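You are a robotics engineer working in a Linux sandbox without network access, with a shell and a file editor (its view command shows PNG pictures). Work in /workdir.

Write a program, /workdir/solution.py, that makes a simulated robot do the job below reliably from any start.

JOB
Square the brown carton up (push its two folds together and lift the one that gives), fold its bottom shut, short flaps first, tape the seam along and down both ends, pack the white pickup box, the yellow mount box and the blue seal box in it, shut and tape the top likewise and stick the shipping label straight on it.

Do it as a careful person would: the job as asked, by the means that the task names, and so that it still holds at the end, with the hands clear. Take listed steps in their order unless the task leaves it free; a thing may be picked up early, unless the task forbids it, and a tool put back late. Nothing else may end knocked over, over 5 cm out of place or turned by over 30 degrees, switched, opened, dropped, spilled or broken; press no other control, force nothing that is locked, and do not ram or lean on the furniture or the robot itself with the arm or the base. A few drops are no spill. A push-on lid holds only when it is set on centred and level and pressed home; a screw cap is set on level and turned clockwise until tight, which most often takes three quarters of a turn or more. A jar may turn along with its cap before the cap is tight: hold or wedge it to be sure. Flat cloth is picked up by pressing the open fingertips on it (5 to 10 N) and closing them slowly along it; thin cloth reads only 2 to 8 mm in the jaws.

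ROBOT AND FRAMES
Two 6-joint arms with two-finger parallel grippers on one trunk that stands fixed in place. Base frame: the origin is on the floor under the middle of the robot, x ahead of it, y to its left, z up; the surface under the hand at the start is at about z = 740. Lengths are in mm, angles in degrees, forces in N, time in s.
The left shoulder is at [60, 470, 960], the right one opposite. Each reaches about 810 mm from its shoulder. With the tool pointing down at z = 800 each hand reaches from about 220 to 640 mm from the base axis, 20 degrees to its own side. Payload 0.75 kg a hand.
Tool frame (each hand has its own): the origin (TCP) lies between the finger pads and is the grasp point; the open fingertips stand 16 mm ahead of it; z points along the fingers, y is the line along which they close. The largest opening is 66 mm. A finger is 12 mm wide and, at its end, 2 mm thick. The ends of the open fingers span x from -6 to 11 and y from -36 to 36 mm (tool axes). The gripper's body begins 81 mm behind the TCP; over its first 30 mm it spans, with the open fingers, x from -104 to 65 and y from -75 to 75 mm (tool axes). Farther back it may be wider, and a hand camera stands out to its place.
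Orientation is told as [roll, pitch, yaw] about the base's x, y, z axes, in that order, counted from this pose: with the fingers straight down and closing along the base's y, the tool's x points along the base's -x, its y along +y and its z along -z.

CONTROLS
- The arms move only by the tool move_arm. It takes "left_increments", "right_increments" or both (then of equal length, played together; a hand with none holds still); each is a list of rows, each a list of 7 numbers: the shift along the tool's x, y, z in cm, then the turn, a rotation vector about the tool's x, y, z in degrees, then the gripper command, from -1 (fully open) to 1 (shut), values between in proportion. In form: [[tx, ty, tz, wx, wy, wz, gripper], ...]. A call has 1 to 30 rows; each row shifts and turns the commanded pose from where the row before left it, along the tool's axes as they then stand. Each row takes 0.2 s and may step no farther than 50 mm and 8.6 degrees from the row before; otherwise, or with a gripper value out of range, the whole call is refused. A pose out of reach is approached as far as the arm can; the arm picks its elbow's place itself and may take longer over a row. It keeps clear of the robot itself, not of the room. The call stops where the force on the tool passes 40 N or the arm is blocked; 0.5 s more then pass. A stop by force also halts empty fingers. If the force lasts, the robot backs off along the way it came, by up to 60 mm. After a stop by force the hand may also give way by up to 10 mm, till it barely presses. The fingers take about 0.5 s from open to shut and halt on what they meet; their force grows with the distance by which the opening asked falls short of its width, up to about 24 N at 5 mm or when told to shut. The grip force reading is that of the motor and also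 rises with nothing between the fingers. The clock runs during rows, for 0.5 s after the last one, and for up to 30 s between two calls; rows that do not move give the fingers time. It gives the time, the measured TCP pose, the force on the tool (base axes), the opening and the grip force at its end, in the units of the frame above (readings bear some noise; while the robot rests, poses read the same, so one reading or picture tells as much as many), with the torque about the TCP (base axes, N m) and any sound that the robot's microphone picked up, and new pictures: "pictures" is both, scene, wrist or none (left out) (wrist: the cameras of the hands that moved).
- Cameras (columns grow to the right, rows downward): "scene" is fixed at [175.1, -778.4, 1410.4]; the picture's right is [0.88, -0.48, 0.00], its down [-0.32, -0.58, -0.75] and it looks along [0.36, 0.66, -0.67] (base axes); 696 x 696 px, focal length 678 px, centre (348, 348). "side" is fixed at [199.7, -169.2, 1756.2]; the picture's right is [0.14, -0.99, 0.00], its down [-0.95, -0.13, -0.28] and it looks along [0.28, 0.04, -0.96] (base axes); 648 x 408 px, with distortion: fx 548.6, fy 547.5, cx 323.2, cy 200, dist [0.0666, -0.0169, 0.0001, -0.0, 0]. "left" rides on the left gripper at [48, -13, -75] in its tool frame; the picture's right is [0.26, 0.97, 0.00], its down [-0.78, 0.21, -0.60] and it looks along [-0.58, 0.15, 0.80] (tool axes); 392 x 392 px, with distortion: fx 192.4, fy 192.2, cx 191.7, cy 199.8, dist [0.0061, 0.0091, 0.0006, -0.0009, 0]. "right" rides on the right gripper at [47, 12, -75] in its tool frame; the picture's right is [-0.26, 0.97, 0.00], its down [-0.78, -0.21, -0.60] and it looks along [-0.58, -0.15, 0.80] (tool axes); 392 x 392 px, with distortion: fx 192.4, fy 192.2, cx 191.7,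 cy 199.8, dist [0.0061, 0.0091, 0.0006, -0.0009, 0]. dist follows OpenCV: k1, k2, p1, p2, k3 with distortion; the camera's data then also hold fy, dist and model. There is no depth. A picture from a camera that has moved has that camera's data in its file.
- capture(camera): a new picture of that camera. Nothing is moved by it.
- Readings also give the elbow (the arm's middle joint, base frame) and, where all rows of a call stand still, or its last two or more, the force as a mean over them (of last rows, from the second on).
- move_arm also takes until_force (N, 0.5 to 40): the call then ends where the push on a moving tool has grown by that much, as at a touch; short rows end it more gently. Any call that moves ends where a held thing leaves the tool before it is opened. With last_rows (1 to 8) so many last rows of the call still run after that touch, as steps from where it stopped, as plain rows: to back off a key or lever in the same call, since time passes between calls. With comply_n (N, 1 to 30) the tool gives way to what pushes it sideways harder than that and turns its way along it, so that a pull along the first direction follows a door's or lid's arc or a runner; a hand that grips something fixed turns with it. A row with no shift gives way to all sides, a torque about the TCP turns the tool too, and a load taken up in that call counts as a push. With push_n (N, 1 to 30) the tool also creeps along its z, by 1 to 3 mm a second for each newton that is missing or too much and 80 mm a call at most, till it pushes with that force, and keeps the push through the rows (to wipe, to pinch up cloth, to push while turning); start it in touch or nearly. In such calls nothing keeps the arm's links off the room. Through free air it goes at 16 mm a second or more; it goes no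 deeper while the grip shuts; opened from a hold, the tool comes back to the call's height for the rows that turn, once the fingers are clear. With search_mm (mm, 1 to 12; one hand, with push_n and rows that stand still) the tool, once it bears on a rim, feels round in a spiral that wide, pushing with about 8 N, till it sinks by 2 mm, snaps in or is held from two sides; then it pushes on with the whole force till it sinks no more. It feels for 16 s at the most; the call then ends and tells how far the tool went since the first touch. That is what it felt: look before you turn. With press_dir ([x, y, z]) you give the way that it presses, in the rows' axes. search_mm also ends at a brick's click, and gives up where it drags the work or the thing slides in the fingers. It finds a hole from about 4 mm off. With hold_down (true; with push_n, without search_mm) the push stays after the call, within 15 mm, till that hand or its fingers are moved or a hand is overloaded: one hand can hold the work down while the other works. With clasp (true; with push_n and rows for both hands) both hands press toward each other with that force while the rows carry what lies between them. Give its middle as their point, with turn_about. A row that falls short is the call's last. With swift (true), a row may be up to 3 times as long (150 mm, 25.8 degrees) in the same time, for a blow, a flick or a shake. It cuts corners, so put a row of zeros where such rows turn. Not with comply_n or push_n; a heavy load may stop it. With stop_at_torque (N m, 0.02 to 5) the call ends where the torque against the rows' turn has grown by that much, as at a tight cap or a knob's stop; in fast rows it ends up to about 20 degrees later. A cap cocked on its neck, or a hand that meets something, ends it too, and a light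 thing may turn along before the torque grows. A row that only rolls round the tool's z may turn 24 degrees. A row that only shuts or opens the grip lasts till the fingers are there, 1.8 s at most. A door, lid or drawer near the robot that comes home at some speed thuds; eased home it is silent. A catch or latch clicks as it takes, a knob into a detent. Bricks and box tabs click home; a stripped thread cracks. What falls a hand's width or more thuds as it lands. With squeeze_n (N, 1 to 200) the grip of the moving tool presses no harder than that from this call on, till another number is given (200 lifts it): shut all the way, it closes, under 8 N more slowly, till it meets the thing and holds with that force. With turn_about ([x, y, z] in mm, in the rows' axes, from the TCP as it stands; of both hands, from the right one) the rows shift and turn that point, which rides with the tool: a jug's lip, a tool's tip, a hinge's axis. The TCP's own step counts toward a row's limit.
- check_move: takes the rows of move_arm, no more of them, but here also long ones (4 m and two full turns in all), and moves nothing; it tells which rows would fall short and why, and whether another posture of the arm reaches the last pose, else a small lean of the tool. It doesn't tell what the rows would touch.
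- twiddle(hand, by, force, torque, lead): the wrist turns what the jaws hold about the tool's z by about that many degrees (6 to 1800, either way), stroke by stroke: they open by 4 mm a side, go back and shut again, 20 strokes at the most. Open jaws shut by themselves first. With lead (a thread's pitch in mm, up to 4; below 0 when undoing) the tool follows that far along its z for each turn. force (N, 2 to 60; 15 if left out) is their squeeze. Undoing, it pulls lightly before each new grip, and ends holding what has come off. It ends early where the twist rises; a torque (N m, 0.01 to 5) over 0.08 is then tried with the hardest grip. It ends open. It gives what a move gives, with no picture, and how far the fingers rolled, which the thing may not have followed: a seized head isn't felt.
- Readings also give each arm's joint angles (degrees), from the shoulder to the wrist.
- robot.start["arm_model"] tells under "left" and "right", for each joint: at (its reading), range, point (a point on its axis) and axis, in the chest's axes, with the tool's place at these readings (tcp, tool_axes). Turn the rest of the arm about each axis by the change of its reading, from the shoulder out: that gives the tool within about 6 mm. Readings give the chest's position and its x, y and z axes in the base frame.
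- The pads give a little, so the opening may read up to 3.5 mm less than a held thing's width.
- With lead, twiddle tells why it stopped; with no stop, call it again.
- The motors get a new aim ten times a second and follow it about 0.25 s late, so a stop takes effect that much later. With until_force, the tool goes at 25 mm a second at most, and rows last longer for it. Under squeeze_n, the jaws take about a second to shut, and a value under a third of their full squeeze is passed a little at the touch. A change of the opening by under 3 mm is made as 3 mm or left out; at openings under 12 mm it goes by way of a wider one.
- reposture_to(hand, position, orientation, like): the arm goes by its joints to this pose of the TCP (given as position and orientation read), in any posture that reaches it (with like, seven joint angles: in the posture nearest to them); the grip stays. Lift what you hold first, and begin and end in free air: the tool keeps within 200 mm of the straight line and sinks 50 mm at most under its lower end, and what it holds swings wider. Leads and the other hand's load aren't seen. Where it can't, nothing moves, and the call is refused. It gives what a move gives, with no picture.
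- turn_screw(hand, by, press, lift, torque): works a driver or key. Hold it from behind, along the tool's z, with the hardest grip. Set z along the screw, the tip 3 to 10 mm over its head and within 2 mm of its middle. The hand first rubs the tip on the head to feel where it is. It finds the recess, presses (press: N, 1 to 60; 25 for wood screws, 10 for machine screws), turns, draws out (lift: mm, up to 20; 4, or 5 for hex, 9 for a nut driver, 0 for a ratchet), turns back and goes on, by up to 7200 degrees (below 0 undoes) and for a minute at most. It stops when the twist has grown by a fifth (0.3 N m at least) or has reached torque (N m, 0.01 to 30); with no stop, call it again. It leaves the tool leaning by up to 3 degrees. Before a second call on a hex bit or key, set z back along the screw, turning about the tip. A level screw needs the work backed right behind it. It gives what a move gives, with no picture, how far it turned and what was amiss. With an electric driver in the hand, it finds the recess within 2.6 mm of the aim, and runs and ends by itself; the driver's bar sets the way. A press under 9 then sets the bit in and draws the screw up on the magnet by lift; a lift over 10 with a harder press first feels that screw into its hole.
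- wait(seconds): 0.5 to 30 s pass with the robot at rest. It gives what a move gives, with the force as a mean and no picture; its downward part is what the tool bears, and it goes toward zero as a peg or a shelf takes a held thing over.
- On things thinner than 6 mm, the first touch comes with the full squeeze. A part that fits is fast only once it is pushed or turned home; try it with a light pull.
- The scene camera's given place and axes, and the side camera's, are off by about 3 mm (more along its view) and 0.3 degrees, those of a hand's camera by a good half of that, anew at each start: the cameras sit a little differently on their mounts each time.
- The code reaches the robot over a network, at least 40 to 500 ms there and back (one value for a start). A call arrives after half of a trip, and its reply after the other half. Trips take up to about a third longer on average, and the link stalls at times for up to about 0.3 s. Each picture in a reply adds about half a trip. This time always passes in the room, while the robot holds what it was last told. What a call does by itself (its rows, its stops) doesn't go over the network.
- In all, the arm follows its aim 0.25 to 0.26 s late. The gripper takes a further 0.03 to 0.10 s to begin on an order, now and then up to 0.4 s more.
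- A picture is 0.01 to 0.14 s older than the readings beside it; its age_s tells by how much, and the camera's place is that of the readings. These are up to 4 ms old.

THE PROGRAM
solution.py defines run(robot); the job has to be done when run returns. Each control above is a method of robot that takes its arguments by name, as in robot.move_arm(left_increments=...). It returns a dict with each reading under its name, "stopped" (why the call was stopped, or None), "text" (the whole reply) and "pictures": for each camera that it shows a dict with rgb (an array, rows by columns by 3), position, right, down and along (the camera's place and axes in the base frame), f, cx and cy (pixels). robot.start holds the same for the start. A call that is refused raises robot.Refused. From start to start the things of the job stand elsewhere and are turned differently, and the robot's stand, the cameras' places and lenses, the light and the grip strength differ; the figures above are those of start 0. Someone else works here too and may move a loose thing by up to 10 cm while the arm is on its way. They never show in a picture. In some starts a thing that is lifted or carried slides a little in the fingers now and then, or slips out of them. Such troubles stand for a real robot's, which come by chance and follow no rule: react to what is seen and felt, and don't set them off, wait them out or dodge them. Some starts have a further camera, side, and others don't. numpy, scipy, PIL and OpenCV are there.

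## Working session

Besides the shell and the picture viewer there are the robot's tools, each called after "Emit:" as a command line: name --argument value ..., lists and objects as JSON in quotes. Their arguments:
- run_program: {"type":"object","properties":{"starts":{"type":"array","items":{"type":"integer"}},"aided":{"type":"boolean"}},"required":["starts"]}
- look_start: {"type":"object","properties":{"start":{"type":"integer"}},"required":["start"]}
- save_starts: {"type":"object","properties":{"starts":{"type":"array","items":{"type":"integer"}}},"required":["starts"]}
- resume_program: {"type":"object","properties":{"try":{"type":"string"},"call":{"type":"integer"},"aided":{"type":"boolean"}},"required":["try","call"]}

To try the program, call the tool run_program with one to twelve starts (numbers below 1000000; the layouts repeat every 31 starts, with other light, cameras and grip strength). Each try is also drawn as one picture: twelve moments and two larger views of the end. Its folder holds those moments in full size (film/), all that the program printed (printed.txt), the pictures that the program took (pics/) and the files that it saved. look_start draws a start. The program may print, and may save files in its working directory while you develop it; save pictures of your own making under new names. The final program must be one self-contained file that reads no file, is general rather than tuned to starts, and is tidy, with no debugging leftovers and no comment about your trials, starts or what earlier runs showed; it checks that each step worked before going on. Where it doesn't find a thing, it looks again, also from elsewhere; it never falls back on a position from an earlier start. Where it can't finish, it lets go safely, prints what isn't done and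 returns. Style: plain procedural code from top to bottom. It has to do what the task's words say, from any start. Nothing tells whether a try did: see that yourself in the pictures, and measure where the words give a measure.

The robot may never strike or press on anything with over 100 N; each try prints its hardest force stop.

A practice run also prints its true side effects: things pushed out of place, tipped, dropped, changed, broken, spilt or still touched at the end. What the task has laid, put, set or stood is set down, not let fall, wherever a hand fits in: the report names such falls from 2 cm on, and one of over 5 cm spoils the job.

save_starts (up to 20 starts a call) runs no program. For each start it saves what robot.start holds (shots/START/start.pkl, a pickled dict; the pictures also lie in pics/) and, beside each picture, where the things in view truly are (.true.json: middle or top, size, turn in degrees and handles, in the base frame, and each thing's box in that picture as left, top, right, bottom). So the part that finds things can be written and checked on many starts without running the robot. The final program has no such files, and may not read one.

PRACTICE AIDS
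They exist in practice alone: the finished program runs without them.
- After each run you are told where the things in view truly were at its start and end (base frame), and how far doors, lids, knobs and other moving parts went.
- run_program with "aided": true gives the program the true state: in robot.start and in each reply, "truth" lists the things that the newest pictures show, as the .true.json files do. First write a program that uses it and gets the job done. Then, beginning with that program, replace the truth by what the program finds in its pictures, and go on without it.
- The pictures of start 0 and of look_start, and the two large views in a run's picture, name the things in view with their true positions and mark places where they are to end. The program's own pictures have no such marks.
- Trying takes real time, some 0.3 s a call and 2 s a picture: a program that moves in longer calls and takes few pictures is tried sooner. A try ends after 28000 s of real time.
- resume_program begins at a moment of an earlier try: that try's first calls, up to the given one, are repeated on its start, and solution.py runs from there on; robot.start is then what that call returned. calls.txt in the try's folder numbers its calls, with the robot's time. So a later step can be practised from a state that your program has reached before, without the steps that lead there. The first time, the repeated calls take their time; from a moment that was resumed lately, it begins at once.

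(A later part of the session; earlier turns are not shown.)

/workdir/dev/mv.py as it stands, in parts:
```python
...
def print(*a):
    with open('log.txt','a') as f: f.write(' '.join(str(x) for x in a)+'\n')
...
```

```bash
cd /workdir; sed -n 2060,2380p solution.py
```

```text
    def hands(frame, out=0, push=0):
        """Open fingertips on both end walls."""
        frame = frame @ pose((0, 35, -8), rx(18))
        stage = {side: frame @ aimed(-way * (END + out) * X, way * X, way * Y) for side, way in SIGN.items()}
        return {side: pushing(side, stage[side], way * push * frame[:3, 0]) for side, way in SIGN.items()}

    lying = {"upright": False, "skew": 180 - carton.skew, "flaps": {(wall, FAR_END): 90.0 for wall in HINGE}}
    foresee({**lying, "place": np.array([*end[:2, 3], ACROSS])})
    jaws(SIDES, 46)
    bring(raised(hands(start, 35), 90))
    go(hands(start, 30), hands(start, 10), step=15)
    move(hands(start), hands(start, push=11), step=4.5)
    move(hands(lifted, push=11), step=10)
    move(*(hands(lifted @ pose(orientation=rx(angle)), push=11) for angle in range(6, 91, 6)), step=15, turn=8)
    move(hands(shifted(end, 25 * Z), push=11), step=15)
    move(hands(end, push=11), step=6)
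    move(hands(end), hands(end, 25), step=6)
    move(raised(hands(end, 40), 110))
    vars(carton).update(lying)
    set_carton((*end[:2, 3], ACROSS))
    measure_carton()
    if carton.upright:
        raise Trouble("the carton did not go over")


def spread_long_flaps():
    """Bends the long flaps outwards, to make room for the hand."""
    seam = seam_frame()

    def inside(angle, off=0, push=0):
        stage = {}
        for side in SIDES:
            way = SIGN[side]
            point, inward = on_long_flap(way, 0, -angle, 58, -7.5 - off)
            tool = seam @ aimed(point, (way * sin(37), way * 0.1, -cos(37)), -way * Y)
            stage[side] = pushing(side, tool, -push * seam[:3, :3] @ inward)
        return stage

    foresee_flaps({FRONT: -16.0, BACK: -16.0})
    jaws(SIDES, 0)
    bring(raised(inside(0, 18), 60))
    go(inside(0, 18), step=15)
    move(inside(0), *(inside(angle, push=min(7, angle / 2)) for angle in range(8, 41, 8)), step=7)
    move(inside(20), inside(0, 12), step=10)
    move(raised(inside(0, 12), 70))
    bend({FRONT: -16.0, BACK: -16.0})
    measure_carton()


def pack(name):
    """Stands a box in its slot; the hand leans towards the carton's middle."""
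    thing, (x, y) = things[name], SLOTS[name]
    side = side_of(thing.frame[:2, 3])
    rest(OTHER[side])
    pick(name, side)
    arm, seam = arms[side], seam_frame()
    orientation = axes((np.sign(x) * sin(8) * (name != "white box"), np.sign(y) * sin(15), -1), -np.sign(x) * Y)
    box = pose(orientation=orientation) @ arm.hold
    low, high = corners(placed(box, thing.solids))[0].min(0), corners(placed(box, thing.solids))[0].max(0)
    floor = -2 * HINGE["front"] + CARD
    tool = seam @ pose((x - (low[0] + high[0]) / 2, y - (low[1] + high[1]) / 2, floor - low[2]), orientation)
    travel(side, over(side, tool, 200))
    go({side: over(side, tool, 95)}, step=20)
    go({side: shifted(tool, 35 * Z)}, step=10)
    move({side: shifted(tool, 5 * Z)}, step=8)
    if not near({side: tool}, 45):
        raise Trouble(f"the {name} does not go into the carton")
    let_go(side, arm.opening + 10)
    move({side: shifted(tool, 30 * Z)}, step=8)
    move({side: over(side, tool, 95)}, {side: over(side, tool, 200)}, step=20)


def lies_inside(name):
    """Whether a look from above shows the box in the carton: each box is bluer than the card by its own amount."""
    least, most = {"white box": (0.25, 0.8), "yellow box": (-9, -0.45), "blue box": (0.8, 9)}[name]
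    floor = seam_frame() @ pose(-2 * HINGE["front"] * Z)
    rest(RIGHT)
    view = look_at(LEFT, floor[:3, 3], 0, 0, 260, 8)
    spots = apply(floor, list(product(range(-105, 106, 5), range(-70, 71, 5), [35])))
    pixels = project(view, camera_of(view), spots)[0]
    pixels = pixels[sample(view.hidden, pixels, 0, 1) == 0]
    hue = sample(np.log((view.colour[..., 2] + 5) / (view.colour[..., 0] + 5)), pixels)
    hue -= np.median(hue)
    return ((least < hue) & (hue < most)).sum() > 35


def pack_boxes():
    for name in SLOTS:
        if name not in world.packed:
            if world.packing == name and lies_inside(name):
                world.flaws.append(f"the {name} may have fallen into the carton")
            else:
                turn_to(ACROSS)
                if max(things[CARTON].flaps.get(flap, 0) for flap in (FRONT, BACK)) > -4 and not world.packed:
                    spread_long_flaps()
                    turn_to(ACROSS)
                world.packing = name
                pack(name)
            things[name].frame = None
            world.packed.append(name)
    measure_carton()


# ---------------------------------------------------------------- the label

def label_place():
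    """The frame of the label on the carton: on the nearer long flap, as the leaflet draws it."""
    return seam_frame() @ pose((0, 32, CARD))


def label_pinch(frame, x, z, tilt, aside):
    """The right hand's pads at x and z of a label's frame, pointing along it, but tilted down and turned aside."""
    return {RIGHT: frame @ aimed(np.array([x, 0, z]), (cos(tilt), 0, -sin(tilt)), Z, PAD) @ turned(ry(aside), PAD)}


def dab(x, z, press=0):
    return {LEFT: pushing(LEFT, label_place() @ leaning(np.array([x, 0, z]), 20, 225, -45), -press * Z)}


def peel_label():
    """Takes the label by the end that stands out of its feeder, and pulls it off."""
    turn_to(ACROSS)
    rest(LEFT)
    inspect(FEEDER, RIGHT)
    feeder = things[FEEDER].frame @ pose(75 * Z)

    def merit(tilt, aside):
        stages = [label_pinch(feeder, -72, z, tilt, aside) for z in (12, 90)]
        stages += [label_pinch(label_place(), -49, z, 35, aside) for z in (25, 90)]
        return min(room_for(stages), 14) - tilt / 10 - abs(aside) / 10

    def holding(x, z):
        return label_pinch(feeder, x, z, tilt, world.aside)

    jaws([RIGHT], 33)
    tilt, world.aside = max(product(range(30, 52, 4), range(-60, 61, 15)), key=lambda way: merit(*way))
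    travel(RIGHT, holding(-78, 30)[RIGHT])
    go(holding(-72, 12), step=10)
    go(holding(-49, 0), step=8)
    jaws([RIGHT], 0, 18)
    move(holding(-55, 12), holding(-72, 35), holding(-72, 90), step=6)
    left_behind = locate(FEEDER, [snapshot(RIGHT)], (feeder[:2, 3] - 150, feeder[:2, 3] + 150))
    if left_behind is not None and apart(left_behind, things[FEEDER].frame, 12, 8) < 1:
        raise Trouble("the label stays on its feeder")
    arms[RIGHT].load = wire([cuboid((-35, -60, 16), (42, 0, 110), turned(ry(-world.aside), PAD))], 20)
    world.label = "in the hand"


def lay_label():
    """Lowers the label's free end on the carton, where the left hand holds it while the right one lets go."""
    def holding(x, z):
        return label_pinch(label_place(), x, z, 35, world.aside)

    travel(RIGHT, holding(-60, 150)[RIGHT], 40)
    arms[RIGHT].load = None
    go(holding(-19, 90), step=15)
    for x, z in ((-19, 70), (-30, 52), (-42, 30), (-49, 8)):
        go(holding(x, z), step=6)
    jaws([LEFT], 43)
    travel(LEFT, dab(40, 50)[LEFT])
    go(dab(40, 12))
    move(dab(40, 0, 6), step=5)
    world.label = "laid"
    jaws([RIGHT], 8)
    move(holding(-62, 10), holding(-85, 18), step=5)
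    move(holding(-170, 100), step=20)
    move(dab(40, 25))


def label_on_top():
    """The label's x, y and yaw on the carton's top, or None."""
    top = label_place()
    view = look_at(LEFT, top[:3, 3], 5, bearing(top[:3, 3] - SHOULDER[LEFT]), 150)
    evidence, points = from_above([view], white, top[2, 3], (top[:2, 3] - 130, top[:2, 3] + 130), 2)
    place, merit = best_place(evidence, points, LOOKS[FEEDER][2], 80, range(-90, 90))
    place = place_of(inverse(top) @ on_table(*place))
    return place if merit > 0.4 else None


def stick_label():
    if world.label == "on its feeder":
        peel_label()
    if world.label == "in the hand":
        lay_label()
    else:
        jaws([LEFT], 43)
        travel(LEFT, dab(0, 50)[LEFT])
    for x in (0, -25, -48):
        go(dab(x, 15))
        move(dab(x, 0, 6), step=5)
        move(dab(x, 20))
    move(dab(60, 100))
    rest(RIGHT)
    jaws([LEFT], OPEN)
    place = label_on_top()
    if place is None:
        world.label = "on its feeder"
        raise Trouble("the label is not on the carton")
    if abs(wrap(place[2], 180)) > 8:
        world.flaws.append("the label is not straight")


# ---------------------------------------------------------------- the job

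def work_zones():
    """The room that the carton and the hands need while it stands."""
    return placed(on_table(*world.spot, 0), [*disc((0, 0), 160, 0, 300, 4), cuboid((-90, -260, 30), (110, 260, 300))])


def squaring_zones(start, place):
    """The room that the flat carton needs on its way, and the hands at its folds."""
    flat = [cuboid((-195, -136, 0), (195, 136, 300))]
    return ([zone for step in np.linspace(start, place, 6) for zone in placed(on_table(*step), flat)]
            + placed(on_table(*place), [cuboid((-330, -75, 0), (330, 95, 300))]))


def make_room():
    """Chooses where to work, and moves what is in the way there."""
    start = place_of(things[CARTON].frame)
    start[2] = ACROSS + wrap(start[2] - ACROSS)
    edge = 400 - inside_table((400, 0))
    x = max(edge + 85, 388)
    world.spot = np.array([x, SHOULDER[LEFT][1] - np.sqrt(565 ** 2 - (x - SHOULDER[LEFT][0]) ** 2)])
    movable, choice, least = [GUN, *BOXES], [], max(edge + 100, 405)
    for x, y, world.dodge in product(least + np.array([0, 10, 25]), range(-105, 31, 15), (0, 25)):
        place = np.array([x, y, ACROSS])
        fold, but = left_fold(place, FLAT), [CARTON, "table", *movable]
        if gap(apply(on_table(*place), wire(FLAT_SHAPE, 40)), obstacles(but)) > 8:
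            room = room_for([{RIGHT: at_right_fold(fold, LONG + SHORT + 15, 0)}], but)
            zones = squaring_zones(start, place) + work_zones()
            cost = 20 * max(0, 22 - room) + 50 * len(in_the_way(zones)) + norm(place - start) / 4 + abs(x - 415)
            choice.append((cost + 1.5 * max(y + 95, 0) + 2 * world.dodge, place, world.dodge, zones))
    for _, world.flat_place, world.dodge, zones in sorted(choice, key=lambda entry: entry[0]):
        if all(free_place(name, zones) is not None for name in in_the_way(zones)):
            return clear(zones)
    raise Trouble("the table has no room for the work")


def turn_over():
    if is_shut(OPEN_END):
        tip_over()
    stand_up()


def put_gun_back():
    gun, home = things[GUN], world.home_of_gun
    if apart(gun.frame, home, 20, 12) > 1:
        for shift in (0, 60, 120, 180, 240):
            spot = world.spot - (0, shift)
            frame = carton_frame((*spot, ACROSS), True, things[CARTON].solids) if shift else things[CARTON].frame
            if gap(apply(home, wire(gun.solids, 15)), placed(frame, things[CARTON].solids)) > 20:
                break
        if shift:
            turn_to(ACROSS, spot)
        rest(RIGHT)
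        carry(GUN, LEFT, lambda: put(LEFT, home))


STEPS = [("find the things", find_things), ("make room", make_room), ("square the carton up", square_up),
         ("stand it bottom up", stand_up), ("shut and tape its bottom", shut_and_tape), ("turn it over", turn_over),
         ("pack the boxes", pack_boxes), ("shut and tape its top", shut_and_tape), ("stick the label on", stick_label),
         ("put the tape gun back", put_gun_back), ("take the hands away", lambda: rest(*SIDES))]


def free_hands():
    """Takes the push off both hands, lets go of card, backs them off and puts back what they hold."""
    if CARTON in things:
        world.doubtful = [solid for state in things[CARTON].others for solid in solids_of(state)]
    for side, arm in arms.items():
        with suppress(Trouble):
            move({side: tool_now(side)}, step=10)
            if arm.held is None and arm.opening > arm.jaws + 1.5:
                jaws([side], arm.opening + 30)
    for side, arm in arms.items():
        for shift in (40 * (Z if arm.held else -tool_aimed(side)[:3, 2]), 60 * Z, 60 * Z, 60 * Z):
            if clearance(side, [joints_now(side)], obstacles()) < (80 if arm.held else 25):
                with suppress(Trouble):
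                    withdraw([side], shift)
    for side in sorted(SIDES, key=lambda side: arms[side].held is not None):
        arm = arms[side]
        if arm.held:
            arm.hold = gun_hold() if arm.held == GUN else arm.hold
            put(side, arm.origin)
        rest(side)


def accomplish(what, step):
    """Does a step; where it goes wrong, frees the hands, sees what has become of the carton and goes on from there."""
    for attempt in range(4):
        try:
            if attempt:
                free_hands()
                if CARTON in things:
                    measure_carton(in_doubt=True)
            step()
            return True
        except (Trouble, ValueError, cv2.error) as why:
            say(f"Could not {what}: {why}.")
    return False


def run(robot):
    wake(robot)
    for number, (what, step) in enumerate(STEPS):
        if not accomplish(what, step):
            with suppress(Trouble):
                free_hands()
            say("Not done: " + ", ".join(what for what, _ in STEPS[number:]) + ".")
            break
    else:
        say("The carton is packed, taped and labelled.")
    for flaw in world.flaws:
        say(f"Not as it should be: {flaw}.")
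```

```bash
cd /workdir; python3 - <<'E'
import re
s=open('solution.py').read()
print('triple blanks at', [s[:m.start()].count('\n')+1 for m in re.finditer(r'\n\n\n\n',s)])
print('suspicious', re.findall(r'open\(|truth|pickle|imwrite|note\(|/workdir|debug|TODO',s))
print('max line', max(map(len,s.splitlines())))
E
cat dev/final.py; python3 -m pyflakes solution.py 2>&1 | head
```

```text
triple blanks at [1165]
suspicious []
max line 120
# writes dev/final_prog.py: prog.py without its notes
import re,ast
s=open('/workdir/dev/prog.py').read()
s=s.replace('def note(*values):\n    pass\n\n\n','')
s=re.sub(r'^ *note\(.*\)\n','',s,flags=re.M)
assert 'note(' not in s; ast.parse(s); open('/workdir/dev/final_prog.py','w').write(s)
# locals that are assigned and never read
for f in ast.walk(ast.parse(s)):
    if isinstance(f,ast.FunctionDef):
        N=[n for n in ast.walk(f) if isinstance(n,ast.Name)]; L={n.id for n in N if isinstance(n.ctx,ast.Load)}
        u={n.id for n in N if isinstance(n.ctx,ast.Store)}|{a.arg for a in f.args.args}
        if u-L-{'_'}: print('unread in',f.name,u-L-{'_'})
print(s.count('\n'),'lines')
python3.13: No module named pyflakes
```

```bash
cd /workdir/dev; sed -i "s|^assert 'note(' not in s;|s=re.sub(r'\\\\n{4,}','\\\\n\\\\n\\\\n',s)\nassert 'note(' not in s;|" final.py; python3 final.py; diff final_prog.py ../bak/final_102.py; cp final_prog.py ../bak/final_103.py; cp final_prog.py ../solution.py; python3 -c "import ast;ast.parse(open('../solution.py').read())"
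```

```text
2371 lines
1167a1168
> 
```

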